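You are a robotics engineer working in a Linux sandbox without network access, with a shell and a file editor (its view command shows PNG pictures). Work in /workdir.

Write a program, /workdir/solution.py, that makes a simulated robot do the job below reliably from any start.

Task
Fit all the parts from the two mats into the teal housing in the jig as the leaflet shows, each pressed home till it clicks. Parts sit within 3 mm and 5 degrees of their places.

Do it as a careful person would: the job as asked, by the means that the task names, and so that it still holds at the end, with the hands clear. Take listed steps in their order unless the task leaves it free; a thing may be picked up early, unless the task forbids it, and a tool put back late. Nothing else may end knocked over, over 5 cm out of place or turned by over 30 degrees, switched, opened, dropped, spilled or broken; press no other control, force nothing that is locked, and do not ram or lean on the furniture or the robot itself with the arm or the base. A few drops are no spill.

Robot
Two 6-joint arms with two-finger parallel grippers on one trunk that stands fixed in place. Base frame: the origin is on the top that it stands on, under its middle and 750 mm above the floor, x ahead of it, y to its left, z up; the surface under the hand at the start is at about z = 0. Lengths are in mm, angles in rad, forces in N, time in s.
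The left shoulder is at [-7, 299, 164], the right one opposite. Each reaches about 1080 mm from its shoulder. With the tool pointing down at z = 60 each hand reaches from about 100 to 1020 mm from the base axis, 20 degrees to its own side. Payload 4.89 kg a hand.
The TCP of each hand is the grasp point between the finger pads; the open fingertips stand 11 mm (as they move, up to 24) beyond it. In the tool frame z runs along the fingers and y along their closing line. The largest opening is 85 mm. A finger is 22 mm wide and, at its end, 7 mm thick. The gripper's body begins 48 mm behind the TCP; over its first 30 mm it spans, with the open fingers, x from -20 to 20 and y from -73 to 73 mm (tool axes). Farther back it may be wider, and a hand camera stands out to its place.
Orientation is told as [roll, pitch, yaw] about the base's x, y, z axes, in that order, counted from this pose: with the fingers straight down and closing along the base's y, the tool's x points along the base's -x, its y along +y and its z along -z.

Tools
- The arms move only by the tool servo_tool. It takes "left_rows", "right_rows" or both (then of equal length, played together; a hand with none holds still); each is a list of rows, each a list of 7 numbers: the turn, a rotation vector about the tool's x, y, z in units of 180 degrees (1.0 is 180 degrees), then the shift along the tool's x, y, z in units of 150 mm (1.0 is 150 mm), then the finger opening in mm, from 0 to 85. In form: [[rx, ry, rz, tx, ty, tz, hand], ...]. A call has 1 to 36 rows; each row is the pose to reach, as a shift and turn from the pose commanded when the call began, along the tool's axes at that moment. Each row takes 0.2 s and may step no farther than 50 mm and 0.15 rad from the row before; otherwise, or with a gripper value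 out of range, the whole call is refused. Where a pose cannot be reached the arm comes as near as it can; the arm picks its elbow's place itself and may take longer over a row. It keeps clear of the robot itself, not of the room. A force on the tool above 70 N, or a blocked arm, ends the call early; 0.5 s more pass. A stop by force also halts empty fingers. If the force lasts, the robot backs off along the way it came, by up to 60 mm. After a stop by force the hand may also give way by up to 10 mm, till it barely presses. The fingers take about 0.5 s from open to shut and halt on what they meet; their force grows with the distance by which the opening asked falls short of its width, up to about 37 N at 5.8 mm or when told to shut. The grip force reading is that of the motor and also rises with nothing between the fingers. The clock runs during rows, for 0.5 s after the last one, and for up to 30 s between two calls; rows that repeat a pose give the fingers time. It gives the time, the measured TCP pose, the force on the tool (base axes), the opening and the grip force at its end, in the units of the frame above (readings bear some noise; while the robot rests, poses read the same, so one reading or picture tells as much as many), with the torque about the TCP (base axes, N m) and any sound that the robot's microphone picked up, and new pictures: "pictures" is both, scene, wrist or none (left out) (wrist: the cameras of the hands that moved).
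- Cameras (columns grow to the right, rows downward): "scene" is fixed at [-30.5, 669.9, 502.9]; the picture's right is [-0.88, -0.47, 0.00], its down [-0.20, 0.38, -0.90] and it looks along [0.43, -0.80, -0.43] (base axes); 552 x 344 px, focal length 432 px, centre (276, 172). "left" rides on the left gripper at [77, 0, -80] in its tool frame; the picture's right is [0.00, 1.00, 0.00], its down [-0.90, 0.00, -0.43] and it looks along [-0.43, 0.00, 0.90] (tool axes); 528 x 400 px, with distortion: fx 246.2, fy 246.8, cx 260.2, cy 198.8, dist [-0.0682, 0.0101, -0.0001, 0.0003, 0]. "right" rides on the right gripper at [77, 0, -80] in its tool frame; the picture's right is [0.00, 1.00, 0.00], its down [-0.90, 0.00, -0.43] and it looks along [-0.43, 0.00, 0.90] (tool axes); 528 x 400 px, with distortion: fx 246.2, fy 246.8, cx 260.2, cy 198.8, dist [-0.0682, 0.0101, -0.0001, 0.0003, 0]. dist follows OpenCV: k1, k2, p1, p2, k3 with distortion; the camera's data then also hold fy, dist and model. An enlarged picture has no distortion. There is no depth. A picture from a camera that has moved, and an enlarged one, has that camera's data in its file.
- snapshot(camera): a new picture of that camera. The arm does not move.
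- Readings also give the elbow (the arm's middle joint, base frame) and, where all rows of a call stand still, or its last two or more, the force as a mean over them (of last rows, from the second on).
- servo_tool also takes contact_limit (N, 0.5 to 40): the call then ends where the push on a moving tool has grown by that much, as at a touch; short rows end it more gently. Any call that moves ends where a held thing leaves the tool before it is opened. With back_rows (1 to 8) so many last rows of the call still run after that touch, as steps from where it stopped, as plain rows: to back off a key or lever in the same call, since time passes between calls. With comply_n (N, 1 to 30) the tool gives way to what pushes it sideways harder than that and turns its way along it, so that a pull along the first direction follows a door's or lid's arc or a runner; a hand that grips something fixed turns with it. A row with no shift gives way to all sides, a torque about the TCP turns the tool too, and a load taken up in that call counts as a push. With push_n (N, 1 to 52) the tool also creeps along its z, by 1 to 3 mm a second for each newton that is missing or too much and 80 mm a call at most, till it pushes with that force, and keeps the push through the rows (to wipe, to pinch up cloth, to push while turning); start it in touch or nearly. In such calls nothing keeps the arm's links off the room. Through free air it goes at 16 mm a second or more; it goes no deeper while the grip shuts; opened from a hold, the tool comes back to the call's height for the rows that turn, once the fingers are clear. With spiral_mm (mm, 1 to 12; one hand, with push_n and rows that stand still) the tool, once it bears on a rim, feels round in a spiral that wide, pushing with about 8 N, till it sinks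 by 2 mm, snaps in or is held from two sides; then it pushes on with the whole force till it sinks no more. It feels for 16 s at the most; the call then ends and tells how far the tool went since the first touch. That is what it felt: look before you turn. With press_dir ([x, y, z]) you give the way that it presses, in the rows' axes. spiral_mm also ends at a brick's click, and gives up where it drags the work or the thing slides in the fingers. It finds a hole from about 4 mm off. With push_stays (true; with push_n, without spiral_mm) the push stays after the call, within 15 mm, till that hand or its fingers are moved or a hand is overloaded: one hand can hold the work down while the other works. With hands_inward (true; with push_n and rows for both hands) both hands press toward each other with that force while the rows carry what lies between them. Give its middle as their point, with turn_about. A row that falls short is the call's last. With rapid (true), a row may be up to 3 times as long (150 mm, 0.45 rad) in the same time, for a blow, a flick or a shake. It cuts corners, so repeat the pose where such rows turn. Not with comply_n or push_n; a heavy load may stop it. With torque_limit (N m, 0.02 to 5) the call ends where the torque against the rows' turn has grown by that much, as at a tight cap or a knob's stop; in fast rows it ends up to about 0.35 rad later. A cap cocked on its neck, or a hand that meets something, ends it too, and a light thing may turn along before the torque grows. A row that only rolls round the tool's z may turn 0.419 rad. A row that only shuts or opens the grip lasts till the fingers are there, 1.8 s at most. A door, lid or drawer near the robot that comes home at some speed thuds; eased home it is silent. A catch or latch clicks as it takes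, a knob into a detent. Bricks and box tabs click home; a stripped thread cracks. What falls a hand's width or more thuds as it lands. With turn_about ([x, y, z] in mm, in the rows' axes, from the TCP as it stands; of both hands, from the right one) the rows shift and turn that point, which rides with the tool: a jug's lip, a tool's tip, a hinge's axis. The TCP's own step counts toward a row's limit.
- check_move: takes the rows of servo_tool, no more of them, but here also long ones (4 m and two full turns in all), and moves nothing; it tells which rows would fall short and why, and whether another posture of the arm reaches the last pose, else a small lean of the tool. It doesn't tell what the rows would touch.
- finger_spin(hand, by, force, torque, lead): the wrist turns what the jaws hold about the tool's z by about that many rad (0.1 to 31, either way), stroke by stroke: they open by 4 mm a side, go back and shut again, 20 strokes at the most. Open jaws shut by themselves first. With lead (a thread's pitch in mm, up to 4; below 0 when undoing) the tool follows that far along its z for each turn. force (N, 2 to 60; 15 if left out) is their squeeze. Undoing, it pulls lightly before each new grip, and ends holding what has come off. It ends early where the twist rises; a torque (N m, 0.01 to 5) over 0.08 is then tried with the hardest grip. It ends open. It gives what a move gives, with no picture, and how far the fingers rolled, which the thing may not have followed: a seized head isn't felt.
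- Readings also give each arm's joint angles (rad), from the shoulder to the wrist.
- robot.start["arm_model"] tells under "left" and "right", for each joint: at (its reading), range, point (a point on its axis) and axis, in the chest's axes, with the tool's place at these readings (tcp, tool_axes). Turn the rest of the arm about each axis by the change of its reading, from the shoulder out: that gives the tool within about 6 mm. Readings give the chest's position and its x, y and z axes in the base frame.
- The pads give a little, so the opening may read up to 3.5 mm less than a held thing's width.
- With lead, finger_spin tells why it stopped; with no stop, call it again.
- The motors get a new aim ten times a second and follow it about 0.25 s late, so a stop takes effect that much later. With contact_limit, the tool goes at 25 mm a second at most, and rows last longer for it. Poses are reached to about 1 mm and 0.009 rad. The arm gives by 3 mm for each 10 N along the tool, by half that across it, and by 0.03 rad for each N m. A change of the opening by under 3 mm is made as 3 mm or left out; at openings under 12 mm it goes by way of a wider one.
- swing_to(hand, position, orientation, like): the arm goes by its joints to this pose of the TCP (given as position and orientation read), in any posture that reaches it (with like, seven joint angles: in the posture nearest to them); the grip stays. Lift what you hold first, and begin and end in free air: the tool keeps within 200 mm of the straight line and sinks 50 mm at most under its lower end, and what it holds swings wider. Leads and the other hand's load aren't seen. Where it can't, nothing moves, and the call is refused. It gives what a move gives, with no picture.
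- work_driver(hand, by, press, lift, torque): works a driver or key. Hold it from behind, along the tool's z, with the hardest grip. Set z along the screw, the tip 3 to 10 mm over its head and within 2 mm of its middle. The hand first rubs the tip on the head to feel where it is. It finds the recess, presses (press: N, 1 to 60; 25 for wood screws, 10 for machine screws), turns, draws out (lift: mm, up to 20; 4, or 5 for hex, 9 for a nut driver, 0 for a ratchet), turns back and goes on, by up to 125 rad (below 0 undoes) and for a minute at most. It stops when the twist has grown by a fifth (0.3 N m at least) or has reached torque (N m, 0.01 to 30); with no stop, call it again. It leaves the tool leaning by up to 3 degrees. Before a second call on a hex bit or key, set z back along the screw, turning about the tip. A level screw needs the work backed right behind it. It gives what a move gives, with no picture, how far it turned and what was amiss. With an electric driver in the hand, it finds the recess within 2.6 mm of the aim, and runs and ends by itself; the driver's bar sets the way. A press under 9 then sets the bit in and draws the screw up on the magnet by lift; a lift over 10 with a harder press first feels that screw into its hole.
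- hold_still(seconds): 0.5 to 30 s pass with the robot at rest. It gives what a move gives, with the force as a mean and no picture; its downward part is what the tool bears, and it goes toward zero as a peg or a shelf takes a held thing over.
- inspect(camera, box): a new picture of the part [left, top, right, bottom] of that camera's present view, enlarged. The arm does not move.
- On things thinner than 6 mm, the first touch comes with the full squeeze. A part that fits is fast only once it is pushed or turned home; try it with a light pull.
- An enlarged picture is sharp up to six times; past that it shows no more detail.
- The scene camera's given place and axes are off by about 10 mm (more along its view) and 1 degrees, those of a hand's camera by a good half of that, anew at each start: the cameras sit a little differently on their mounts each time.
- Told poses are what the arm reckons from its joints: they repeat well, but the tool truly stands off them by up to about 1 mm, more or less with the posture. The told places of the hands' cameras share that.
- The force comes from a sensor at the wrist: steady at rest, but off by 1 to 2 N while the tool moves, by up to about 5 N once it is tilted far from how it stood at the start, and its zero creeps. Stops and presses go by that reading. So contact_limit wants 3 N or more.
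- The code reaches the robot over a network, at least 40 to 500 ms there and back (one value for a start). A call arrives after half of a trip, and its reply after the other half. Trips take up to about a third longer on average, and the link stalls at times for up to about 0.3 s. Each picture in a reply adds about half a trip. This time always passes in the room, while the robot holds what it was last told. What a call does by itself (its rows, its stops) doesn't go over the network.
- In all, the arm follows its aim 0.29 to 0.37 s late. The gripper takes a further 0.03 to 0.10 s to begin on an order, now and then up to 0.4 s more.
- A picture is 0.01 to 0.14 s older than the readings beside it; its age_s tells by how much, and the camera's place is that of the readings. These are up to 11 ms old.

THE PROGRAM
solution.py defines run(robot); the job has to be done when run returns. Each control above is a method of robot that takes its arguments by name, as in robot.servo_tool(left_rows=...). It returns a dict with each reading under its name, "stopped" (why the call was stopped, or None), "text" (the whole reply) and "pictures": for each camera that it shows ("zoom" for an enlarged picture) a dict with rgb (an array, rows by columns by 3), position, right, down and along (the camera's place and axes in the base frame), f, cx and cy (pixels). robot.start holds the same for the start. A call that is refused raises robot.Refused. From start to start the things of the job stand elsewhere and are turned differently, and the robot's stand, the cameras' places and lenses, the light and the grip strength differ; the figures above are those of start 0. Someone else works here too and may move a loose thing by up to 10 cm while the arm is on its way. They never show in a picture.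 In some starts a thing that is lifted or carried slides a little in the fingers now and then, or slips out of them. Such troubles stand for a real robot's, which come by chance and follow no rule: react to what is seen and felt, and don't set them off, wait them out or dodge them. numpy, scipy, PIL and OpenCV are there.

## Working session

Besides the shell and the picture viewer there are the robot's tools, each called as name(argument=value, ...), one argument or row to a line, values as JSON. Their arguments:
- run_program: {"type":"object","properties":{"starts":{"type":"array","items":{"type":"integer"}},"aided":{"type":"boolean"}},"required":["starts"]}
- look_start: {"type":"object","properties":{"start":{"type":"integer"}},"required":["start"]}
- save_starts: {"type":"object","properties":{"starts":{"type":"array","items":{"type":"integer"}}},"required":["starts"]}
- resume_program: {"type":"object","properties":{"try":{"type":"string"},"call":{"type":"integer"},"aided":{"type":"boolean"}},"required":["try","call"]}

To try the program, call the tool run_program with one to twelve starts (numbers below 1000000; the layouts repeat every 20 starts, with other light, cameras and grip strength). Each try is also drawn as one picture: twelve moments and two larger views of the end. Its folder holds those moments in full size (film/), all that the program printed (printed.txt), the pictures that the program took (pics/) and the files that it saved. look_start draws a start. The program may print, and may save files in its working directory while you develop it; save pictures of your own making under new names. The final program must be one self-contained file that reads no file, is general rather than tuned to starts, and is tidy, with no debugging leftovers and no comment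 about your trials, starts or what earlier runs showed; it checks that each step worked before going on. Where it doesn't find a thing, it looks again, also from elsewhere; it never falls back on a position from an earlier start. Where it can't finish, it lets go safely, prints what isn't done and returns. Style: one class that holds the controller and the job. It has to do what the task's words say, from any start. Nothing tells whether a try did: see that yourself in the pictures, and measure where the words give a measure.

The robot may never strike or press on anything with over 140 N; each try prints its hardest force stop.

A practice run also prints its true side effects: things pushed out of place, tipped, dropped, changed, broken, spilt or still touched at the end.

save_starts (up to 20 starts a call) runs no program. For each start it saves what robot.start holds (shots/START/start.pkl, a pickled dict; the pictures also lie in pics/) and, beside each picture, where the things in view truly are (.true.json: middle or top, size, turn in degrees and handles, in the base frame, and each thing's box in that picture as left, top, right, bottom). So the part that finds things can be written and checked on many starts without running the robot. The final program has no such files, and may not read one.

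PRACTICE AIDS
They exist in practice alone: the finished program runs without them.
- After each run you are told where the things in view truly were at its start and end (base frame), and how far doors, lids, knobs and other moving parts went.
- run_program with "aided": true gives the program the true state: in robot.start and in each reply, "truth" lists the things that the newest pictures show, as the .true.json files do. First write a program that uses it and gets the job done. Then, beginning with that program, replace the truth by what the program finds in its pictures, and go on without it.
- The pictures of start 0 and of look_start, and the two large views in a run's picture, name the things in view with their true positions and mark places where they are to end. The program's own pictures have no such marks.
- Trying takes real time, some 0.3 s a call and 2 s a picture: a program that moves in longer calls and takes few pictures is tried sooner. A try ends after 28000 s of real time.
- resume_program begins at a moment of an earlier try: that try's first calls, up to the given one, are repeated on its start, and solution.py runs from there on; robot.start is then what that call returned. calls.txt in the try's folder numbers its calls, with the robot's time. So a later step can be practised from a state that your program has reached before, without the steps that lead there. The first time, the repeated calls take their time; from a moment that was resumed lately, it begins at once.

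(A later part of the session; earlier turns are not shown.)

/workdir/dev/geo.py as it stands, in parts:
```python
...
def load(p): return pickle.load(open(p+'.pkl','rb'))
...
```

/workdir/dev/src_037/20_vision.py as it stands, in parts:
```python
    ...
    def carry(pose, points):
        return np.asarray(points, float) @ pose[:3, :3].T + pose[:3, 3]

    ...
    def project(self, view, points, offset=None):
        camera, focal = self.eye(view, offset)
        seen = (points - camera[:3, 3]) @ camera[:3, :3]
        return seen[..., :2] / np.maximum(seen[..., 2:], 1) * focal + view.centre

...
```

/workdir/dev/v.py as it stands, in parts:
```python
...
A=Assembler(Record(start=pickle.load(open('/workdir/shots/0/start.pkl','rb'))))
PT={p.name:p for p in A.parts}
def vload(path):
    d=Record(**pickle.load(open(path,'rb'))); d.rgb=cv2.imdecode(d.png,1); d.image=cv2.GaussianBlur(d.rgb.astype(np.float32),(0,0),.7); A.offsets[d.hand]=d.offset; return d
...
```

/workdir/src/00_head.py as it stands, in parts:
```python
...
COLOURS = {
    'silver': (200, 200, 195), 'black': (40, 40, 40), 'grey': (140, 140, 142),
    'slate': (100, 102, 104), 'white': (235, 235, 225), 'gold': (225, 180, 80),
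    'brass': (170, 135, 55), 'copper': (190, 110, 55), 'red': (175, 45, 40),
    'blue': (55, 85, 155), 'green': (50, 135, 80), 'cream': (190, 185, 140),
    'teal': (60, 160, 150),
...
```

run_program(
  starts=[1,2,3,4,5,6,7,8,9,10,11,12],
)

```text
start 1: the program ran to its end; ended at 1452 s after 764 calls; force stops 0; side effects: none; picture: runs/038_start1/film.png
truly, at the start (base frame, mm): main camera middle [416.0, 91.0, 15.0], turned -92.0 degrees; wide-angle camera middle [418.0, 145.0, 14.0], turned -92.0 degrees; earpiece speaker middle [419.0, 197.0, 14.0], turned -92.0 degrees; selfie camera middle [421.0, 245.0, 14.0], turned -92.0 degrees; headphone socket middle [343.0, 249.0, 14.0], turned -92.0 degrees; mainboard middle [416.0, -244.0, 13.0], turned -89.0 degrees; battery pack middle [328.0, 104.0, 14.0], turned -92.0 degrees; side key module middle [331.0, -279.0, 13.0], turned -89.0 degrees; aerial module middle [332.0, -327.0, 13.0], turned -89.0 degrees; buzzer motor middle [234.0, 153.0, 13.0], turned -92.0 degrees; loudspeaker middle [232.0, 97.0, 14.0], turned -92.0 degrees; charging board middle [226.0, -249.0, 14.0], turned -89.0 degrees; card reader middle [418.0, -312.0, 12.0], turned -89.0 degrees; shield can middle [419.0, -366.0, 12.0], turned -89.0 degrees; charging coil middle [341.0, 188.0, 12.0], turned -92.0 degrees; link board middle [320.0, -231.0, 12.0], turned -89.0 degrees
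truly, at the end (base frame, mm): main camera middle [416.0, 91.0, 15.0], turned -92.0 degrees; wide-angle camera middle [418.0, 145.0, 14.0], turned -92.0 degrees; earpiece speaker middle [380.0, -69.0, 14.0], turned -90.0 degrees; selfie camera middle [421.0, 245.0, 14.0], turned -92.0 degrees; mainboard middle [416.0, -244.0, 13.0], turned -89.0 degrees; battery pack middle [328.0, 104.0, 14.0], turned -92.0 degrees; side key module middle [331.0, -279.0, 13.0], turned -89.0 degrees; loudspeaker middle [239.0, -47.0, 14.0], turned -89.0 degrees; charging board middle [245.0, -84.0, 14.0], turned -90.0 degrees; card reader middle [132.0, -97.0, 9.0], turned -127.0 degrees; link board middle [320.0, -231.0, 12.0], turned -89.0 degrees; teal housing middle [308.0, -70.0, 15.0], turned -90.0 degrees; scuffed housing middle [473.0, -70.0, 5.0], turned 3.0 degrees; parts mat middle [326.0, -311.0, 6.0], turned -89.0 degrees; parts mat middle [326.0, 166.0, 6.0], turned -92.0 degrees; leaflet middle [616.0, -61.0, 133.0], turned -90.0 degrees

start 2: the program ran to its end; ended at 774 s after 422 calls; force stops 0; side effects: none; picture: runs/038_start2/film.png
truly, at the start (base frame, mm): main camera middle [414.0, 160.0, 15.0], turned -80.0 degrees; wide-angle camera middle [405.0, 213.0, 14.0], turned -80.0 degrees; earpiece speaker middle [396.0, 265.0, 14.0], turned -80.0 degrees; selfie camera middle [388.0, 312.0, 14.0], turned -80.0 degrees; mainboard middle [351.0, -163.0, 13.0], turned -82.0 degrees; battery pack middle [325.0, 155.0, 14.0], turned -80.0 degrees; side key module middle [270.0, -206.0, 13.0], turned -82.0 degrees; aerial module middle [276.0, -254.0, 13.0], turned -82.0 degrees; buzzer motor middle [223.0, 185.0, 13.0],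 turned -80.0 degrees; loudspeaker middle [232.0, 130.0, 14.0], turned -80.0 degrees; card reader middle [360.0, -231.0, 12.0], turned -82.0 degrees; shield can middle [367.0, -284.0, 12.0], turned -82.0 degrees; charging coil middle [321.0, 240.0, 12.0], turned -80.0 degrees; link board middle [254.0, -160.0, 12.0], turned -82.0 degrees; long cover plate middle [210.0, 262.0, 12.0], turned -80.0 degrees; leaflet middle [614.0, -20.0, 133.0], turned -90.0 degrees
truly, at the end (base frame, mm): main camera middle [414.0, 160.0, 15.0], turned -80.0 degrees; wide-angle camera middle [354.0, 4.0, 15.0], turned -90.0 degrees; earpiece speaker middle [396.0, 265.0, 14.0], turned -80.0 degrees; selfie camera middle [388.0, 312.0, 14.0], turned -80.0 degrees; headphone socket middle [378.0, -49.0, 14.0], turned -90.0 degrees; battery pack middle [325.0, 155.0, 14.0], turned -80.0 degrees; side key module middle [319.0, -47.0, 13.0], turned -90.0 degrees; buzzer motor middle [223.0, 185.0, 13.0], turned -80.0 degrees; loudspeaker middle [232.0, 130.0, 14.0], turned -80.0 degrees; charging coil middle [303.0, -13.0, 12.0], turned -90.0 degrees; long cover plate middle [210.0, 262.0, 12.0], turned -80.0 degrees; teal housing middle [308.0, -20.0, 15.0], turned -90.0 degrees; scuffed housing middle [473.0, -20.0, 5.0], turned 3.0 degrees; parts mat middle [311.0, 216.0, 6.0], turned -80.0 degrees; parts mat middle [268.0, -239.0, 6.0], turned -82.0 degrees; leaflet middle [614.0, -20.0, 133.0], turned -90.0 degrees

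start 3: the program ran to its end; ended at 199 s after 128 calls; force stops 0; side effects: none; picture: runs/038_start3/film.png
truly, at the start (base frame, mm): main camera middle [390.0, 18.0, 15.0], turned -95.0 degrees; wide-angle camera middle [395.0, 71.0, 14.0], turned -95.0 degrees; earpiece speaker middle [400.0, 123.0, 14.0], turned -95.0 degrees; selfie camera middle [404.0, 171.0, 14.0], turned -95.0 degrees; headphone socket middle [327.0, 180.0, 14.0], turned -95.0 degrees; mainboard middle [386.0, -297.0, 13.0], turned -100.0 degrees; battery pack middle [303.0, 36.0, 14.0], turned -95.0 degrees; side key module middle [296.0, -313.0, 13.0], turned -100.0 degrees; aerial module middle [287.0, -361.0, 13.0], turned -100.0 degrees; buzzer motor middle [212.0, 90.0, 13.0], turned -95.0 degrees; loudspeaker middle [207.0, 35.0, 14.0], turned -95.0 degrees; charging board middle [199.0, -264.0, 14.0], turned -100.0 degrees; card reader middle [374.0, -364.0, 12.0], turned -100.0 degrees; shield can middle [365.0, -417.0, 12.0], turned -100.0 degrees; charging coil middle [321.0, 118.0, 12.0], turned -95.0 degrees; link board middle [295.0, -264.0, 12.0], turned -100.0 degrees
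truly, at the end (base frame, mm): main camera middle [390.0, 18.0, 15.0], turned -95.0 degrees; wide-angle camera middle [395.0, 71.0, 14.0], turned -95.0 degrees; earpiece speaker middle [400.0, 123.0, 14.0], turned -95.0 degrees; selfie camera middle [404.0, 171.0, 14.0], turned -95.0 degrees; headphone socket middle [327.0, 180.0, 14.0], turned -95.0 degrees; mainboard middle [150.0, -86.0, 2.0], turned 50.0 degrees; battery pack middle [303.0, 36.0, 14.0], turned -95.0 degrees; side key module middle [296.0, -313.0, 13.0], turned -100.0 degrees; aerial module middle [287.0, -361.0, 13.0], turned -100.0 degrees; buzzer motor middle [212.0, 90.0, 13.0], turned -95.0 degrees; loudspeaker middle [207.0, 35.0, 14.0], turned -95.0 degrees; charging board middle [199.0, -264.0, 14.0], turned -100.0 degrees; card reader middle [374.0, -364.0, 12.0], turned -100.0 degrees; shield can middle [365.0, -417.0, 12.0], turned -100.0 degrees; charging coil middle [321.0, 118.0, 12.0], turned -95.0 degrees; link board middle [295.0, -264.0, 12.0], turned -100.0 degrees

start 4: the program ran to its end; ended at 1538 s after 810 calls; force stops 0; side effects: none; picture: runs/038_start4/film.png
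truly, at the start (base frame, mm): main camera middle [395.0, 87.0, 15.0], turned -86.0 degrees; wide-angle camera middle [392.0, 141.0, 14.0], turned -86.0 degrees; earpiece speaker middle [389.0, 193.0, 14.0], turned -86.0 degrees; selfie camera middle [386.0, 241.0, 14.0], turned -86.0 degrees; headphone socket middle [308.0, 238.0, 14.0], turned -86.0 degrees; mainboard middle [402.0, -221.0, 13.0], turned -91.0 degrees; battery pack middle [307.0, 91.0, 14.0], turned -86.0 degrees; side key module middle [315.0, -251.0, 13.0], turned -91.0 degrees; aerial module middle [314.0, -299.0, 13.0], turned -91.0 degrees; buzzer motor middle [208.0, 131.0, 13.0], turned -86.0 degrees; loudspeaker middle [211.0, 76.0, 14.0], turned -86.0 degrees; charging board middle [212.0, -216.0, 14.0], turned -91.0 degrees; card reader middle [400.0, -289.0, 12.0], turned -91.0 degrees; shield can middle [399.0, -343.0, 12.0], turned -91.0 degrees; charging coil middle [311.0, 176.0, 12.0], turned -86.0 degrees; link board middle [307.0, -203.0, 12.0], turned -91.0 degrees
truly, at the end (base frame, mm): main camera middle [395.0, 87.0, 15.0], turned -86.0 degrees; wide-angle camera middle [392.0, 141.0, 14.0], turned -86.0 degrees; earpiece speaker middle [380.0, -69.0, 14.0], turned -90.0 degrees; selfie camera middle [386.0, 241.0, 14.0], turned -86.0 degrees; mainboard middle [402.0, -221.0, 13.0], turned -91.0 degrees; battery pack middle [307.0, 91.0, 14.0], turned -86.0 degrees; side key module middle [315.0, -251.0, 13.0], turned -91.0 degrees; aerial module middle [314.0, -299.0, 13.0], turned -91.0 degrees; buzzer motor middle [208.0, 131.0, 13.0], turned -86.0 degrees; loudspeaker middle [239.0, -47.0, 14.0], turned -90.0 degrees; charging board middle [245.0, -84.0, 14.0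], turned -89.0 degrees; card reader middle [131.0, -97.0, 9.0], turned 53.0 degrees; link board middle [307.0, -203.0, 12.0], turned -91.0 degrees; short cover plate middle [216.0, -298.0, 12.0], turned -91.0 degrees; long cover plate middle [203.0, 209.0, 12.0], turned -86.0 degrees; teal housing middle [308.0, -70.0, 15.0], turned -90.0 degrees

start 5: the program ran to its end; ended at 1231 s after 609 calls; force stops 0; side effects: none; picture: runs/038_start5/film.png
truly, at the start (base frame, mm): mainboard middle [420.0, -237.0, 13.0], turned -85.0 degrees; battery pack middle [270.0, 107.0, 14.0], turned -61.0 degrees; side key module middle [338.0, -277.0, 13.0], turned -85.0 degrees; aerial module middle [342.0, -325.0, 13.0], turned -85.0 degrees; loudspeaker middle [190.0, 52.0, 14.0], turned -61.0 degrees; charging board middle [231.0, -254.0, 14.0], turned -85.0 degrees; card reader middle [427.0, -305.0, 12.0], turned -85.0 degrees; shield can middle [431.0, -359.0, 12.0], turned -85.0 degrees; charging coil middle [237.0, 185.0, 12.0], turned -61.0 degrees; link board middle [323.0, -230.0, 12.0], turned -85.0 degrees; short cover plate middle [244.0, -335.0, 12.0], turned -85.0 degrees; long cover plate middle [125.0, 169.0, 12.0], turned -61.0 degrees; leaflet middle [614.0, -70.0, 133.0], turned -90.0 degrees; scuffed housing middle [473.0, -70.0, 5.0], turned 3.0 degrees; parts mat middle [335.0, -309.0, 6.0], turned -85.0 degrees; parts mat middle [328.0, -680.0, 6.0], turned -90.0 degrees
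truly, at the end (base frame, mm): main camera middle [351.0, 141.0, 15.0], turned -61.0 degrees; selfie camera middle [380.0, -87.0, 14.0], turned -90.0 degrees; mainboard middle [354.0, -81.0, 13.0], turned -90.0 degrees; battery pack middle [301.0, -62.0, 14.0], turned -90.0 degrees; aerial module middle [281.0, -98.0, 13.0], turned -89.0 degrees; loudspeaker middle [190.0, 52.0, 14.0], turned -61.0 degrees; charging coil middle [237.0, 185.0, 12.0], turned -61.0 degrees; short cover plate middle [244.0, -335.0, 12.0], turned -85.0 degrees; long cover plate middle [239.0, -71.0, 19.0], turned -90.0 degrees; teal housing middle [308.0, -70.0, 15.0], turned -90.0 degrees; parts mat middle [236.0, 159.0, 6.0], turned -61.0 degrees; scuffed housing middle [473.0, -70.0, 5.0], turned 3.0 degrees; parts mat middle [335.0, -309.0, 6.0], turned -85.0 degrees; leaflet middle [614.0, -70.0, 133.0], turned -90.0 degrees

start 6: the program ran to its end; ended at 666 s after 398 calls; force stops 0; side effects: none; picture: runs/038_start6/film.png
truly, at the start (base frame, mm): main camera middle [422.0, 193.0, 15.0], turned -95.0 degrees; wide-angle camera middle [427.0, 246.0, 14.0], turned -95.0 degrees; earpiece speaker middle [431.0, 298.0, 14.0], turned -95.0 degrees; selfie camera middle [434.0, 346.0, 14.0], turned -95.0 degrees; headphone socket middle [357.0, 354.0, 14.0], turned -95.0 degrees; mainboard middle [359.0, -129.0, 13.0], turned -106.0 degrees; battery pack middle [335.0, 209.0, 14.0], turned -95.0 degrees; side key module middle [267.0, -136.0, 13.0], turned -106.0 degrees; aerial module middle [254.0, -182.0, 13.0], turned -106.0 degrees; buzzer motor middle [243.0, 263.0, 13.0], turned -95.0 degrees; loudspeaker middle [239.0, 207.0, 14.0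], turned -95.0 degrees; charging board middle [176.0, -76.0, 14.0], turned -106.0 degrees; charging coil middle [352.0, 292.0, 12.0], turned -95.0 degrees; link board middle [271.0, -87.0, 12.0], turned -106.0 degrees; long cover plate middle [249.0, 341.0, 12.0], turned -95.0 degrees; leaflet middle [614.0, 30.0, 133.0], turned -90.0 degrees
truly, at the end (base frame, mm): main camera middle [422.0, 193.0, 15.0], turned -95.0 degrees; wide-angle camera middle [354.0, 54.0, 15.0], turned -90.0 degrees; earpiece speaker middle [431.0, 298.0, 14.0], turned -95.0 degrees; selfie camera middle [434.0, 346.0, 14.0], turned -95.0 degrees; headphone socket middle [378.0, 1.0, 14.0], turned -90.0 degrees; mainboard middle [359.0, -129.0, 13.0], turned -106.0 degrees; battery pack middle [335.0, 209.0, 14.0], turned -95.0 degrees; side key module middle [319.0, 2.0, 13.0], turned -90.0 degrees; aerial module middle [254.0, -182.0, 13.0], turned -106.0 degrees; buzzer motor middle [243.0, 263.0, 13.0], turned -95.0 degrees; loudspeaker middle [239.0, 207.0, 14.0], turned -95.0 degrees; charging board middle [176.0, -76.0, 14.0], turned -106.0 degrees; charging coil middle [303.0, 38.0, 12.0], turned -90.0 degrees; link board middle [271.0, -87.0, 12.0], turned -106.0 degrees; short cover plate middle [159.0, -157.0, 12.0], turned -106.0 degrees; long cover plate middle [249.0, 341.0, 12.0], turned -95.0 degrees

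start 7: the program ran to its end; ended at 684 s after 384 calls; force stops 0; side effects: none; picture: runs/038_start7/film.png
truly, at the start (base frame, mm): main camera middle [397.0, 161.0, 15.0], turned -93.0 degrees; wide-angle camera middle [401.0, 215.0, 14.0], turned -93.0 degrees; earpiece speaker middle [404.0, 267.0, 14.0], turned -93.0 degrees; selfie camera middle [407.0, 315.0, 14.0], turned -93.0 degrees; headphone socket middle [329.0, 322.0, 14.0], turned -93.0 degrees; mainboard middle [347.0, -153.0, 13.0], turned -99.0 degrees; battery pack middle [310.0, 177.0, 14.0], turned -93.0 degrees; side key module middle [257.0, -172.0, 13.0], turned -99.0 degrees; aerial module middle [250.0, -219.0, 13.0], turned -99.0 degrees; buzzer motor middle [217.0, 228.0, 13.0], turned -93.0 degrees; loudspeaker middle [214.0, 173.0, 14.0], turned -93.0 degrees; charging board middle [159.0, -125.0, 14.0], turned -99.0 degrees; card reader middle [337.0, -220.0, 12.0], turned -99.0 degrees; shield can middle [329.0, -274.0, 12.0], turned -99.0 degrees; charging coil middle [325.0, 260.0, 12.0], turned -93.0 degrees; link board middle [254.0, -123.0, 12.0], turned -99.0 degrees
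truly, at the end (base frame, mm): main camera middle [375.0, 54.0, 15.0], turned -90.0 degrees; wide-angle camera middle [401.0, 215.0, 14.0], turned -93.0 degrees; earpiece speaker middle [404.0, 267.0, 14.0], turned -93.0 degrees; selfie camera middle [407.0, 315.0, 14.0], turned -93.0 degrees; headphone socket middle [329.0, 322.0, 14.0], turned -93.0 degrees; mainboard middle [347.0, -153.0, 13.0], turned -99.0 degrees; battery pack middle [310.0, 177.0, 14.0], turned -93.0 degrees; side key module middle [257.0, -172.0, 13.0], turned -99.0 degrees; aerial module middle [250.0, -219.0, 13.0], turned -99.0 degrees; loudspeaker middle [214.0, 173.0, 14.0], turned -93.0 degrees; charging board middle [159.0, -125.0, 14.0], turned -99.0 degrees; shield can middle [132.0, 72.0, 10.0], turned -146.0 degrees; charging coil middle [325.0, 260.0, 12.0], turned -93.0 degrees; link board middle [254.0, -123.0, 12.0], turned -99.0 degrees; short cover plate middle [153.0, -207.0, 12.0], turned -99.0 degrees; long cover plate middle [222.0, 306.0, 12.0], turned -93.0 degrees

start 8: the program ran to its end; ended at 252 s after 138 calls; force stops 0; side effects: none; picture: runs/038_start8/film.png
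truly, at the start (base frame, mm): main camera middle [375.0, 175.0, 15.0], turned -96.0 degrees; wide-angle camera middle [381.0, 229.0, 14.0], turned -96.0 degrees; earpiece speaker middle [387.0, 280.0, 14.0], turned -96.0 degrees; selfie camera middle [392.0, 328.0, 14.0], turned -96.0 degrees; headphone socket middle [315.0, 339.0, 14.0], turned -96.0 degrees; mainboard middle [453.0, -142.0, 13.0], turned -87.0 degrees; battery pack middle [289.0, 195.0, 14.0], turned -96.0 degrees; side key module middle [369.0, -179.0, 13.0], turned -87.0 degrees; aerial module middle [372.0, -227.0, 13.0], turned -87.0 degrees; buzzer motor middle [198.0, 251.0, 13.0], turned -96.0 degrees; loudspeaker middle [192.0, 196.0, 14.0], turned -96.0 degrees; charging board middle [263.0, -153.0, 14.0], turned -87.0 degrees; card reader middle [457.0, -210.0, 12.0], turned -87.0 degrees; shield can middle [460.0, -264.0, 12.0], turned -87.0 degrees; charging coil middle [308.0, 277.0, 12.0], turned -96.0 degrees; link board middle [356.0, -132.0, 12.0], turned -87.0 degrees
truly, at the end (base frame, mm): main camera middle [375.0, 175.0, 15.0], turned -96.0 degrees; wide-angle camera middle [381.0, 229.0, 14.0], turned -96.0 degrees; earpiece speaker middle [387.0, 280.0, 14.0], turned -96.0 degrees; selfie camera middle [392.0, 328.0, 14.0], turned -96.0 degrees; headphone socket middle [315.0, 339.0, 14.0], turned -96.0 degrees; mainboard middle [142.0, 26.0, 2.0], turned -28.0 degrees; battery pack middle [289.0, 195.0, 14.0], turned -96.0 degrees; side key module middle [369.0, -179.0, 13.0], turned -87.0 degrees; aerial module middle [372.0, -227.0, 13.0], turned -87.0 degrees; buzzer motor middle [198.0, 251.0, 13.0], turned -96.0 degrees; loudspeaker middle [192.0, 196.0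, 14.0], turned -96.0 degrees; charging board middle [263.0, -153.0, 14.0], turned -87.0 degrees; charging coil middle [308.0, 277.0, 12.0], turned -96.0 degrees; link board middle [356.0, -132.0, 12.0], turned -87.0 degrees; short cover plate middle [274.0, -235.0, 12.0], turned -87.0 degrees; long cover plate middle [207.0, 329.0, 12.0], turned -96.0 degrees

start 9: the program ran to its end; ended at 834 s after 460 calls; force stops 0; side effects: none; picture: runs/038_start9/film.png
truly, at the start (base frame, mm): main camera middle [436.0, 135.0, 15.0], turned -75.0 degrees; wide-angle camera middle [422.0, 187.0, 14.0], turned -75.0 degrees; earpiece speaker middle [409.0, 237.0, 14.0], turned -75.0 degrees; selfie camera middle [396.0, 284.0, 14.0], turned -75.0 degrees; mainboard middle [407.0, -230.0, 13.0], turned -80.0 degrees; battery pack middle [349.0, 121.0, 14.0], turned -75.0 degrees; side key module middle [328.0, -277.0, 13.0], turned -80.0 degrees; aerial module middle [337.0, -324.0, 13.0], turned -80.0 degrees; loudspeaker middle [259.0, 87.0, 14.0], turned -75.0 degrees; charging board middle [220.0, -264.0, 14.0], turned -80.0 degrees; card reader middle [419.0, -297.0, 12.0], turned -80.0 degrees; shield can middle [429.0, -350.0, 12.0], turned -80.0 degrees; charging coil middle [336.0, 205.0, 12.0], turned -75.0 degrees; link board middle [309.0, -232.0, 12.0], turned -80.0 degrees; short cover plate middle [240.0, -344.0, 12.0], turned -80.0 degrees; leaflet middle [614.0, -70.0, 133.0], turned -90.0 degrees
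truly, at the end (base frame, mm): main camera middle [436.0, 135.0, 15.0], turned -75.0 degrees; wide-angle camera middle [422.0, 187.0, 14.0], turned -75.0 degrees; earpiece speaker middle [409.0, 237.0, 14.0], turned -75.0 degrees; selfie camera middle [379.0, -87.0, 14.0], turned -90.0 degrees; mainboard middle [354.0, -81.0, 13.0], turned -89.0 degrees; battery pack middle [139.0, -95.0, 26.0], turned -128.0 degrees; side key module middle [328.0, -277.0, 13.0], turned -80.0 degrees; charging board middle [220.0, -264.0, 14.0], turned -80.0 degrees; card reader middle [419.0, -297.0, 12.0], turned -80.0 degrees; shield can middle [429.0, -350.0, 12.0], turned -80.0 degrees; charging coil middle [336.0, 205.0, 12.0], turned -75.0 degrees; link board middle [309.0, -232.0, 12.0], turned -80.0 degrees; short cover plate middle [240.0, -344.0, 12.0], turned -80.0 degrees; teal housing middle [308.0, -70.0, 15.0], turned -90.0 degrees; parts mat middle [329.0, 180.0, 6.0], turned -75.0 degrees; scuffed housing middle [473.0, -70.0, 5.0], turned 3.0 degrees

start 10: the program ran to its end; ended at 659 s after 402 calls; force stops 1, the hardest at 70 N; side effects: nh housing was pushed out of place; picture: runs/038_start10/film.png
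truly, at the start (base frame, mm): main camera middle [360.0, 50.0, 15.0], turned -78.0 degrees; mainboard middle [387.0, -283.0, 13.0], turned -74.0 degrees; battery pack middle [272.0, 41.0, 14.0], turned -78.0 degrees; side key module middle [313.0, -338.0, 13.0], turned -74.0 degrees; aerial module middle [327.0, -384.0, 13.0], turned -74.0 degrees; loudspeaker middle [180.0, 11.0, 14.0], turned -78.0 degrees; charging board middle [205.0, -336.0, 14.0], turned -74.0 degrees; card reader middle [406.0, -348.0, 12.0], turned -74.0 degrees; shield can middle [421.0, -400.0, 12.0], turned -74.0 degrees; charging coil middle [264.0, 125.0, 12.0], turned -78.0 degrees; link board middle [290.0, -294.0, 12.0], turned -74.0 degrees; short cover plate middle [233.0, -413.0, 12.0], turned -74.0 degrees; long cover plate middle [152.0, 142.0, 12.0], turned -78.0 degrees; leaflet middle [614.0, -120.0, 133.0], turned -90.0 degrees; scuffed housing middle [473.0, -120.0, 5.0], turned 3.0 degrees; teal housing middle [308.0, -120.0, 15.0], turned -90.0 degrees
truly, at the end (base frame, mm): main camera middle [347.0, -256.0, 9.0], turned 180.0 degrees; mainboard middle [387.0, -283.0, 13.0], turned -74.0 degrees; battery pack middle [272.0, 41.0, 14.0], turned -78.0 degrees; side key module middle [313.0, -338.0, 13.0], turned -74.0 degrees; buzzer motor middle [349.0, -136.0, 17.0], turned -179.0 degrees; loudspeaker middle [180.0, 11.0, 14.0], turned -78.0 degrees; charging board middle [205.0, -336.0, 14.0], turned -74.0 degrees; card reader middle [406.0, -348.0, 12.0], turned -74.0 degrees; shield can middle [137.0, -116.0, 1.0], turned 55.0 degrees; charging coil middle [264.0, 125.0, 12.0], turned -78.0 degrees; link board middle [301.0, -150.0, 21.0], turned -92.0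 degrees; long cover plate middle [152.0, 142.0, 12.0], turned -78.0 degrees; teal housing middle [324.0, -189.0, 14.0], turned 180.0 degrees; scuffed housing middle [473.0, -120.0, 5.0], turned 3.0 degrees; parts mat middle [317.0, -370.0, 6.0], turned -74.0 degrees; parts mat middle [255.0, 101.0, 6.0], turned -78.0 degrees

start 11: the program ran to its end; ended at 873 s after 499 calls; force stops 0; side effects: none; picture: runs/038_start11/film.png
truly, at the start (base frame, mm): mainboard middle [344.0, -153.0, 13.0], turned -99.0 degrees; battery pack middle [318.0, 216.0, 14.0], turned -91.0 degrees; charging board middle [157.0, -124.0, 14.0], turned -99.0 degrees; charging coil middle [329.0, 300.0, 12.0], turned -91.0 degrees; link board middle [252.0, -123.0, 12.0], turned -99.0 degrees; short cover plate middle [150.0, -206.0, 12.0], turned -99.0 degrees; long cover plate middle [224.0, 342.0, 12.0], turned -91.0 degrees; leaflet middle [614.0, 30.0, 133.0], turned -90.0 degrees; scuffed housing middle [473.0, 30.0, 5.0], turned 3.0 degrees; parts mat middle [315.0, 279.0, 6.0], turned -91.0 degrees; teal housing middle [308.0, 30.0, 15.0], turned -90.0 degrees
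truly, at the end (base frame, mm): mainboard middle [344.0, -153.0, 13.0], turned -99.0 degrees; side key module middle [319.0, 2.0, 13.0], turned -90.0 degrees; charging board middle [157.0, -124.0, 14.0], turned -99.0 degrees; charging coil middle [304.0, 38.0, 12.0], turned -90.0 degrees; link board middle [252.0, -123.0, 12.0], turned -99.0 degrees; short cover plate middle [150.0, -206.0, 12.0], turned -99.0 degrees; long cover plate middle [224.0, 342.0, 12.0], turned -91.0 degrees; teal housing middle [308.0, 30.0, 15.0], turned -90.0 degrees; scuffed housing middle [473.0, 30.0, 5.0], turned 3.0 degrees; parts mat middle [315.0, 279.0, 6.0], turned -91.0 degrees; parts mat middle [243.0, -202.0, 6.0], turned -99.0 degrees; leaflet middle [614.0, 30.0, 133.0], turned -90.0 degrees

start 12: the program ran to its end; ended at 1057 s after 757 calls; force stops 0; side effects: none; picture: runs/038_start12/film.png
truly, at the start (base frame, mm): main camera middle [460.0, 100.0, 15.0], turned -82.0 degrees; wide-angle camera middle [452.0, 153.0, 14.0], turned -82.0 degrees; earpiece speaker middle [444.0, 205.0, 14.0], turned -82.0 degrees; selfie camera middle [438.0, 252.0, 14.0], turned -82.0 degrees; headphone socket middle [360.0, 243.0, 14.0], turned -82.0 degrees; mainboard middle [429.0, -213.0, 13.0], turned -77.0 degrees; battery pack middle [371.0, 97.0, 14.0], turned -82.0 degrees; side key module middle [353.0, -263.0, 13.0], turned -77.0 degrees; aerial module middle [363.0, -310.0, 13.0], turned -77.0 degrees; buzzer motor middle [269.0, 129.0, 13.0], turned -82.0 degrees; loudspeaker middle [277.0, 73.0, 14.0], turned -82.0 degrees; charging board middle [244.0, -255.0, 14.0], turned -77.0 degrees; card reader middle [444.0, -279.0, 12.0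], turned -77.0 degrees; shield can middle [456.0, -332.0, 12.0], turned -77.0 degrees; charging coil middle [369.0, 182.0, 12.0], turned -82.0 degrees; link board middle [332.0, -219.0, 12.0], turned -77.0 degrees
truly, at the end (base frame, mm): main camera middle [460.0, 100.0, 15.0], turned -82.0 degrees; wide-angle camera middle [452.0, 153.0, 14.0], turned -82.0 degrees; earpiece speaker middle [444.0, 205.0, 14.0], turned -82.0 degrees; selfie camera middle [380.0, -86.0, 14.0], turned -90.0 degrees; mainboard middle [354.0, -81.0, 13.0], turned -90.0 degrees; battery pack middle [301.0, -62.0, 14.0], turned -90.0 degrees; aerial module middle [281.0, -97.0, 13.0], turned -89.0 degrees; buzzer motor middle [269.0, 129.0, 13.0], turned -82.0 degrees; loudspeaker middle [277.0, 73.0, 14.0], turned -82.0 degrees; charging board middle [244.0, -255.0, 14.0], turned -77.0 degrees; card reader middle [444.0, -279.0, 12.0], turned -77.0 degrees; shield can middle [456.0, -332.0, 12.0], turned -77.0 degrees; charging coil middle [369.0, 182.0, 12.0], turned -82.0 degrees; link board middle [332.0, -219.0, 12.0], turned -77.0 degrees; short cover plate middle [268.0, -334.0, 12.0], turned -77.0 degrees; long cover plate middle [135.0, -104.0, 10.0], turned 143.0 degrees
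```

```bash
cd /workdir; python3 dev/drops.py 038 all | sed 's/ rel .*//; s/@[-0-9,]*c[0-9]* //' | cut -c1-330; grep -n -B14 -A8 "passed its limit" runs/038_start10/log.txt | cut -c1-170
```

```text
## uns/038_start1
  charging board OK |P.32 |P.35 L1 L1 BACK A.00 z1.2 w28 b4.7 g28.1/24 AS23 |P.69 L.94 TOP A.79 z0.2 w39 b4.7 g38.9/26
  earpiece OK |P.27 L1#59 SIDE A.00 z0.7 w10 b14.2 g9.9/28 AS20 |P.35 L1 BACK A.00 z0.0 w18 b4.6 g17.9/26 AS20 |P.35 L1 BACK A.00 z0.3 w10 b5.0 g9.9/29 AS20 |P.26 L.69 L.94 SIDE A.00 z-0.1 w10 b13.5 g9.9/25 AS20 |P.82 L1 TOP A.95 z0.2 w10 b4.3 g9.9/25
  loudspeaker OK |P.83 L1#95 TOP A.91 z0.5 w16 b4.2 g16.1/26
  card reader  |P.30 L1#106 BACK A.00 z0.1 w17 b3.0 g16.8/25 AS20 |P.26 L.94 SIDE A.44 |P.25 L.75 L1 SIDE A.00 z-0.9 w16 b13.2 g16.8/32 AS20 |P.59 L1 BACK A.00 z-0.1 w16 b2.9 g16.1/25 AS20 |P.31 L.50 L.50 |P.41 L.44 |P |P |P |P |P |P |P |P |P |P |P
## ns/038_start10
  main camera OK |P.67 L.88#37 TOP A.88 z0.4 w18 b4.6 g18.1/16
  buzzer OK |P.69 L.96#48 TOP A.81 z0.2 w10 b4.6 g10.0/28
  shield can OK |P.35 |P.53 L.68 L.61 L.50 L.75 L.84 TOP A.84 z9.4 w12 b1.6 g10.0/9 rel
  link board OK |P.61 L.77#76 L.77 L.70 L.94 BACK A.00 z6.3 w9 b7.0 g8.9/17 AS53 |P.75 L.89 TOP A.98 z3.6 w9 b4.1 g8.9/30 rel
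## ns/038_start11
  wide-angle camera OK |P.61 L.99#37 TOP A.93 z0.7 w14 b4.7 g14.0/13
  headphone socket OK |P.35 L.95#48 BACK A.00 z0.9 w8 b5.5 g8.1/17 AS24 |P.36 L.86 BACK A.00 z0.7 w15 b4.7 g14.9/12 AS24 |P.38 L1 BACK A.00 z0.8 w8 b5.5 g8.1/13 AS24 |P.77 L1 TOP A.90 z0.5 w8 b4.2 g8.1/20
  side key OK |P.29 L1#77 BACK A.00 z0.6 w12 b3.6 g12.4/14 AS24 |P.73 L1 TOP A.00 z0.5 w34 b3.8 g34.0/11
  charging coil OK |P.33 L.92#94 BACK A.90 z0.3 w40 b2.7 g40.0/8 AS24 |P.80 L1 TOP A.89 z0.2 w44 b2.8 g43.5/5 rel
## ns/038_start12
  mainboard OK |P.20 L1#37 L1 BACK A.98 z0.1 w26 b3.6 g26.0/18 AS28 |P.66 L1 TOP A.95 z1.0 w26 b4.4 g26.0/18
  selfie camera OK |P.70 L1#55 TOP A.88 z0.6 w11 b4.3 g10.7/20
  aerial OK |P.55 L1#66 BACK A.97 z-0.5 w12 b2.0 g12.4/21 AS24 |P.21 L1 BACK A.97 z0.3 w33 b3.7 g32.8/18 AS25 |P.20 L1 BACK A.00 z0.6 w12 b3.4 g12.4/21 AS25 |P.64 L1 L.97 L1 L1 TOP A.93 z0.3 w33 b3.9 g32.8/17
  battery OK |P.24 L1#98 BACK A.00 z-0.2 w73 b4.0 g72.9/17 AS24 |P.70 L1 TOP A.93 z0.3 w73 b4.6 g72.9/17
  long cover  |P.53 L.86#115 BACK A.90 z0.7 w20 b1.7 g19.9/6 AS34 |P.56 L.98 BACK A.00 z0.4 w62 b3.2 g61.5/6 AS24 |P.50 L.50 L.57 L.43 L.49 L.44 |P.57 L.61 L.62 L.53 L.47 L.49 L.42 L.51 |P |P |P |P |P |P |P |P |P |P |P
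## uns/038_start2
  wide-angle camera OK |P.66 L1#37 TOP A.91 z0.8 w14 b4.1 g13.9/17
  headphone socket OK |P.38 L1#48 SIDE A.75 z0.1 w15 b5.5 g14.8/17 AS29 |P.82 L1 TOP A.92 z0.8 w15 b4.0 g14.8/16
  side key OK |P.77 L1#65 TOP A.94 z1.5 w34 b4.1 g33.9/15
  charging coil OK |P.34 L.94#76 BACK A.88 z1.2 w40 b3.0 g39.7/9 AS29 |P.83 L1 TOP A.89 z0.9 w44 b2.9 g43.5/8 rel
## uns/038_start3
  mainboard  |P.20 |P.24 |P |P |P |P |P |P |P |P |P |P |P
## uns/038_start4
  charging board OK |P.34 L1#37 BACK A.00 |P.33 L1 BACK A.75 z0.1 w39 b4.2 g39.3/18 AS19 |P.70 L1 TOP A.94 z0.3 w28 b4.1 g27.9/20
  earpiece OK |P.39 L1#60 BACK A.00 z-0.1 w10 b4.8 g10.1/22 AS19 |P.29 L.88 SIDE A.94 z-0.1 w10 b13.3 g10.1/23 AS19 |P.86 L1 TOP A.91 z0.5 w10 b4.5 g10.1/21
  loudspeaker OK |P.85 L1#83 TOP A.91 z0.7 w16 b4.4 g16.0/20
  card reader  |P.33 L1#94 BACK A.97 z0.1 w17 b3.2 g16.8/17 AS20 |P.29 L.67 L1 SIDE A.00 z0.1 w17 b11.8 g16.8/20 AS19 |P.62 L1 BACK A.97 z-0.2 w16 b3.1 g16.0/21 AS20 |P.29 L.62 L1 SIDE A.62 z-3.4 w16 b12.2 g16.0/20 AS19 |P.34 L1 BACK A.97 z0.0 w17 b3.1 g16.8/20 AS19 |P.28 L.69 L1 SIDE A.94 z-0.5 w16 b12.4 g16.8/20 AS19 |P.62 L1 
## uns/038_start5
  mainboard OK |P.19 L1#37 BACK A.00 z0.2 w26 b4.0 g25.9/19 AS28 |P.64 L.98 TOP A.95 z0.4 w46 b4.0 g46.1/15
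  selfie camera OK |P.65 L.97#55 TOP A.92 z0.2 w11 b4.7 g10.9/21
  aerial OK |P.54 L1#66 L1 L1 BACK A.91 z-1.1 w12 b-2.1 |P.62 L.95 TOP A.94 z1.1 w33 b4.2 g32.8/16
  battery OK |P.26 L1#85 BACK A.90 z0.5 w73 b3.8 g72.8/15 AS22 |P.70 L1 TOP A.94 z0.2 w73 b4.3 g72.8/14
  long cover OK |P.48 L.93#102 BACK A.93 z0.6 w62 b2.7 g61.6/6 AS17 |P.69 L.95 TOP A.94 z0.5 w20 b1.8 g19.5/5 rel
## uns/038_start6
  wide-angle camera OK |P.56 L.93#37 TOP A.87 z-0.8 w14 b5.0 g14.0/26
  headphone socket OK |P.75 L1#48 TOP A.84 z0.0 w8 b4.5 g8.1/34
  side key OK |P.28 L1#59 BACK A.88 z0.5 w12 b3.5 g12.3/24 AS29 |P.73 L1 TOP A.00 z0.4 w34 b4.0 g33.9/21
  charging coil OK |P.33 L.94#76 BACK A.88 z0.3 w40 b2.7 g40.0/13 AS29 |P.81 L1 TOP A.89 z-0.1 w44 b2.5 g43.7/9 rel
## uns/038_start7
  main camera OK |P.70 L.84#37 TOP A.92 z0.1 w18 b4.6 g18.0/15
  buzzer OK |P.30 L.64#51 L.86 SIDE A.00 z-2.5 w10 b11.3 g9.9/14 AS24 |P.69 L.94 TOP A.91 z0.1 w10 b4.7 g9.9/14
  shield can  |P.33 L.94#69 SIDE A.00 z-0.1 w20 b9.0 g20.1/13 AS23 |P.48 L.96 L1 BACK A.00 z-0.2 w12 b2.6 g12.1/14 AS23 |P.35 |P.51 L.57 L.57 L.41 |P |P |P |P |P |P |P |P |P |P |P
## uns/038_start8
  mainboard  |P.18 |P.24 |P |P |P |P |P |P |P |P |P |P |P
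## uns/038_start9
  mainboard OK |P.19 L1#37 L1 BACK A.00 z-0.2 w46 b4.7 g46.0/12 AS23 |P.64 L1 TOP A.99 z0.3 w26 b4.4 g26.1/13
  selfie camera OK |P.67 L1#55 TOP A.86 z-0.3 w11 b4.5 g11.3/12
  aerial OK |P.48 L1#66 BACK A.00 z-0.4 w12 b-11.1 |P.63 L.99 TOP A.96 z0.3 w33 b4.2 g32.8/10
  battery  |P.24 L1#83 BACK A.00 z-0.3 w73 b6.7 g72.9/13 AS26 |P.20 |P.37 L.27 |P |P |P |P |P |P |P |P |P |P |P
97-  again #49 c212 0.81 [145.38 -52.15   4.62] deg[ -1.   -1.9 138.6]
98-  support 0.25 -0.15 0.60 0.00
99-  grasp [ 0.    0.   20.22] deg[ -0.  -0. -90.] 10.00
100-   settle 2 [-0.29 -0.22 -0.26]
101-  bite 4.56 False -0.10
102-  grip 10.00 28.50 [-0.1, 1.1, -0.2] c218
103-  inhand #50 c222 0.54 [-0.13 -0.16 -0.06] deg[-1.5  0.1  0.2]
104-  lower 8.29 None
105-   settle 2 [ 0.02  0.28 -0.29]
106-  release [0.02 0.27 8.  ] deg[ 0.   0.1 -0.1] [0.1, 0.7, 0.2]
107-  look #51 c230 1.00 [254.96 -95.25  17.45] deg[ 0.6 -0.3  1.3]
108-  lies [0.44 0.45 1.28] deg[ 0.6 -0.3  1.2] miss 0.82
109-  poke [ 0.   0.  23.6] 0.00 0
110-   settle 0 [ 0.16 -0.22 -0.08]
111:    ! c241 stopped in row 2 (right hand): the force on the tool passed its limit at 70 {'heard': 'snap'}
112-  press 2.4:-0 1.3:2 1.1:6 1.0:9 0.8:14 0.7:18 0.7:22 0.2:1snap c241
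113-  look #52 c245 1.00 [254.88 -95.17  15.24] deg[-4.4  0.1  1.1]
114-  lies [ 0.36  0.54 -0.94] deg[-4.3  0.1  0.9] miss 0.81
115-RESULT buzzer True
116-== shield can 432.00 c245
117-  look #53 c248 0.95 [ 420.62 -400.36   12.55] deg[-2.6  0.7 16.2]
118-  cost 0.40 direct False spare 10
119-  again #54 c254 1.00 [ 420.75 -400.8    13.64] deg[-0.1  0.2 16.4]
```

View /workdir/runs/038_start10/film.png

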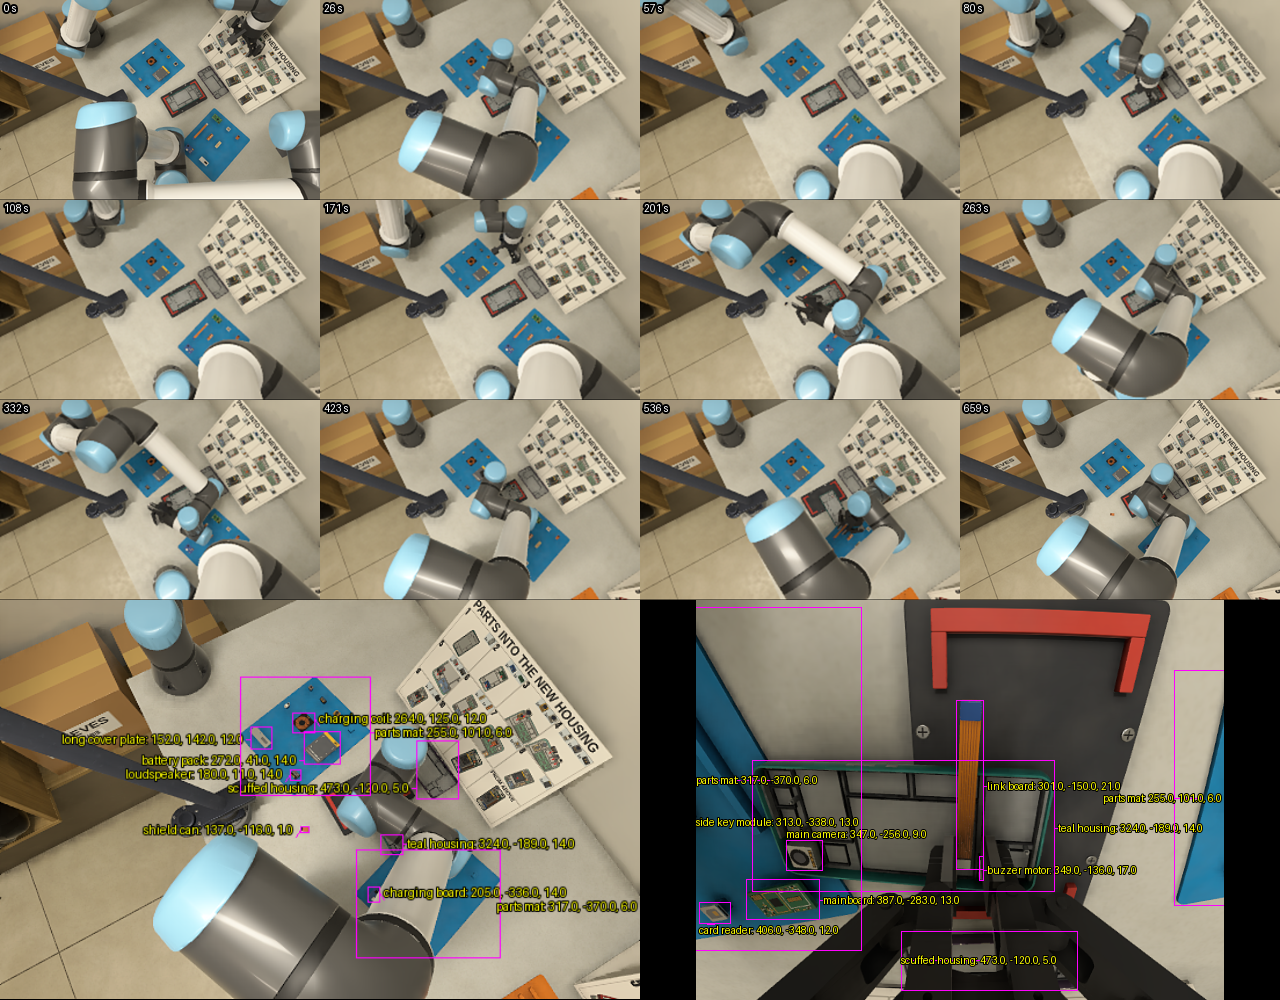

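```bash
cd /workdir && sed -n '116,175p' runs/038_start10/log.txt | cut -c1-140 | tr -s ' '; grep -h "passed its limit" runs/03[01456]*/log.txt runs/02*/log.txt | wc -l;  grep -l "passed its limit" runs/0[23]*/log.txt
```

```text
== shield can 432.00 c245
 look #53 c248 0.95 [ 420.62 -400.36 12.55] deg[-2.6 0.7 16.2]
 cost 0.40 direct False spare 10
 again #54 c254 1.00 [ 420.75 -400.8 13.64] deg[-0.1 0.2 16.4]
 support 11.18 -0.08 0.17 0.00
 grasp [ 0. 8.54 19.31] deg[-26.9 -26.9 -87. ] 20.00
 settle 1 [ 0.09 -0.16 0.24]
 bite 6.40 False -0.60
 grip 20.00 16.70 [-0.7, 1.2, -0.5] c259
 aside [154.9 -91.8 19.8] 50.25 65.96 c265
 DROP [177.1 -63.7 45. ] c266
 peaks shield can 0.35(141,-108,51) 0.35(223,-156,51) 0.34(222,-84,51) 0.32(210,-70,51) 0.32(218,-173,51)
 bare
 peaks shield can 0.53(258,-95,0) 0.48(253,-94,0) 0.48(244,46,0) 0.47(246,42,0) 0.47(248,28,0)
 bare
 look #63 c281 0.68 [256.45 -96.1 12.03] deg[ -0.7 0.3 -89.7]
 look #64 c284 0.61 [257.95 -96.17 7.22] deg[ -2.3 -0.9 -88.8]
 look #65 c287 0.50 [252.49 -95.46 10.97] deg[ 6. 6. -89.4]
 look #66 c290 0.75 [252.43 -92.41 -11.97] deg[-1.3 0. 91.6]
 look #67 c293 0.84 [252.4 -90.78 2.43] deg[-0.9 4. 91.4]
 found top
 cost 324.37 direct True spare 10
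 again #68 c298 0.84 [254.56 -90.86 0.67] deg[-3.6 4.6 90.5]
 support 9.36 1.74 1.45 0.00
 grasp [ 1.39 0. 21. ] deg[ 0. 17.2 0. ] 12.00
 ! c300 stopped in row 7 (right hand): the force on the tool changed by as much as {}
 bite 1.64 True -0.40
 grip 10.00 9.40 [0.0, -0.2, 3.1] c302
 inhand #69 c306 0.55 [ 3.68 -0.7 -0.2 ] deg[ -0.1 -10.5 0. ]
 lower 1.90 None
 settle 3 [-0.07 -0. -0.32]
 release [-0.08 0. 1.55] deg[-0. 0.2 0.1] [-0.8, 0.0, 0.5]
RESULT shield can True
== link board 525.80 c312
 look #70 c315 0.84 [ 290.24 -294.72 12.8 ] deg[-0.3 1.2 16.4]
 cost 2.48 direct False spare 10
 again #71 c322 1.00 [ 290.36 -294.38 12.45] deg[ 0. -0.1 16.4]
 support 11.16 -0.06 0.15 0.00
 grasp [ 8.59 -0. 19.38] deg[ 53.2 -0. 172. ] 9.00
 settle 2 [-0.19 -0.03 -0.1 ]
 bite 6.74 False 0.60
 grip 8.90 33.70 [-0.3, -0.3, 0.1] c328
 ! c337 stopped in row 28 (right hand): the force on the tool changed by as much as {}
 aside [155.8 -91.8 54.1] 10.03 66.12 c338
 DROP [190.9 -85.2 79.5] c339
 peaks link board 0.61(165,-90,0) 0.58(211,-127,25) 0.57(211,-137,25) 0.55(194,-84,51) 0.55(181,-87,25)
 bare 0.61(167,-90)[98.6 9. 2.7] 0.51(173,-88)[98.6 9. 2.7] 0.44(161,-91)[98.6 9. 2.7] 0.41(179,-87)[98.6 9. 2.7]
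 look #76 c348 0.77 [165.36 -90.14 7.21] deg[ 9.9 0.6 -168.9]
 look #77 c351 0.77 [165.72 -90.21 6.08] deg[ 10.1 0.7 -168.7]
 look #78 c354 0.70 [165.73 -88.37 5.15] deg[ 6.4 -12.2 -167.8]
 look #79 c357 0.94 [165.37 -89.98 9.9 ] deg[ 3.6 -7.1 10.8]
 found back
 cost 4.37 direct False spare 10
 again #80 c362 1.00 [164.35 -90.23 8.2 ] deg[-0.3 -6.9 10.8]
 support 6.29 -3.19 0.25 6.86
 grasp [ 8.59 -0. 19.38] deg[ 53.2 -0. 172. ] 9.00
 settle 1 [0.16 0.2 0.12]
 bite 6.99 False 0.60
 grip 8.90 17.20 [-0.2, 0.0, 0.7] c367
 ! c372 stopped in row 29 (right hand): the force on the tool changed by as much as {}
4
runs/023_start15/log.txt
runs/033_start22/log.txt
runs/037_start3/log.txt
runs/037_start5/log.txt
runs/038_start10/log.txt
```

```bash
cd /workdir && cat > dev/col1.py <<'EOF'
exec(open('/workdir/dev/v.py').read())
def colour(part,view,pose):
    grid=np.array(list(product(np.linspace(-0.4,0.4,9),repeat=2)))*part.size[:2]
    own=np.tile(np.array(part.colour,float),(len(grid),1))
    for x,y,l,w,c,name,h in part.marks:
        d=np.maximum(np.abs(grid-(x,y))-(l/2-c,w/2-c),0)
        own[np.hypot(*d.T)<=c]=COLOURS[name or 'black']
    spots=A.project(view,A.carry(pose,np.c_[grid,0*grid[:,0]]))
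    seen=cv2.remap(view.image,spots[None].astype(np.float32),None,cv2.INTER_LINEAR)[0]
    seen=seen+15; own=own+15
    n=np.linalg.norm(own,axis=1); along=(seen*own).sum(1)/n
    cos=along/np.linalg.norm(seen,axis=1)
    return [np.mean((cos>t)&(along>0.45*n)&(along<1.9*n)) for t in (0.985,0.975)]
rows=[]
for run in sorted(glob.glob('/workdir/runs/03[78]*')):
    for f in sorted(glob.glob(run+'/v*.pkl')):
        d=pickle.load(open(f,'rb'))
        if d['tag']!='look' or d['up']!='top' or d['share']<0.72: continue
        v=vload(f); part=PT[v.part]
        loc=np.linalg.inv(v.housing)@v.pose
        rows.append((run.split('/')[-1],v.number,v.part,v.share,*colour(part,v,v.pose),bool(abs(loc[0,3])<82 and abs(loc[1,3])<39),np.linalg.norm(loc[:2,3]-part.home[:2,3])))
pickle.dump(rows,open('/workdir/dev/col1.pkl','wb'))
import collections
for name in PT:
    r=[x for x in rows if x[2]==name]
    t=np.array([x[4] for x in r if x[3]>0.9 or x[7]<3]); 
    print(name.ljust(18),len(t),np.percentile(t,[0,2,10,50]),'| doubtful in housing:',' '.join(sorted({'%.2f/%.2f'%(x[3],x[4]) for x in r if x[3]<=0.9 and x[6] and x[7]>6})[-7:]))
EOF
time python3 dev/col1.py; grep -A1 -B2 aside runs/038_start6/log.txt | head -8 | cut -c1-150
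```

```text
charging board     53 [0.51 0.59 0.69 0.88] | doubtful in housing: 
mainboard          62 [0.62 0.66 0.75 0.79] | doubtful in housing: 
wide-angle camera  61 [0.75 0.75 0.75 0.77] | doubtful in housing: 
main camera        50 [0.69 0.69 0.69 0.72] | doubtful in housing: 
earpiece           59 [0.83 0.84 0.84 0.85] | doubtful in housing: 
selfie camera      48 [0.73 0.74 0.77 0.78] | doubtful in housing: 0.89/0.90
headphone socket   60 [0.78 0.78 0.78 0.8 ] | doubtful in housing: 
buzzer             52 [1. 1. 1. 1.] | doubtful in housing: 
loudspeaker        53 [0.85 0.9  0.9  0.93] | doubtful in housing: 
aerial             62 [0.93 0.94 0.98 1.  ] | doubtful in housing: 
side key           57 [0.91 0.95 0.95 0.96] | doubtful in housing: 
shield can         44 [0.   0.79 0.91 0.91] | doubtful in housing: 0.84/0.05 0.84/0.06 0.84/0.15 0.84/0.22 0.84/0.23 0.86/0.00 0.89/0.00
card reader        62 [1. 1. 1. 1.] | doubtful in housing: 
battery            73 [0.79 0.96 0.96 1.  ] | doubtful in housing: 
charging coil      121 [0.73 0.89 0.94 0.96] | doubtful in housing: 0.87/0.90
link board         44 [0.12 0.12 0.15 0.91] | doubtful in housing: 0.73/0.59 0.73/1.00 0.77/0.14 0.77/0.47 0.77/0.60
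short cover        49 [0.98 0.98 0.98 1.  ] | doubtful in housing: 
long cover         77 [1. 1. 1. 1.] | doubtful in housing: 0.90/1.00
  grip 14.00 24.10 [0.1, -1.6, 3.4] c111
    ! c116 stopped in row 20 (left hand): the force on the tool changed by as much as  {}
  aside [146.7  93.9  29.1] -51.62 65.87 c117
  DROP [168.7  65.1  55.8] c118
--
  grip 14.80 21.70 [0.7, 0.4, -0.1] c174
    ! c179 stopped in row 20 (left hand): the force on the tool changed by as much as  {}
  aside [147.   93.   29.3] -51.19 65.72 c180
real	0m11.399s
user	0m9.511s
sys	0m0.684s
```

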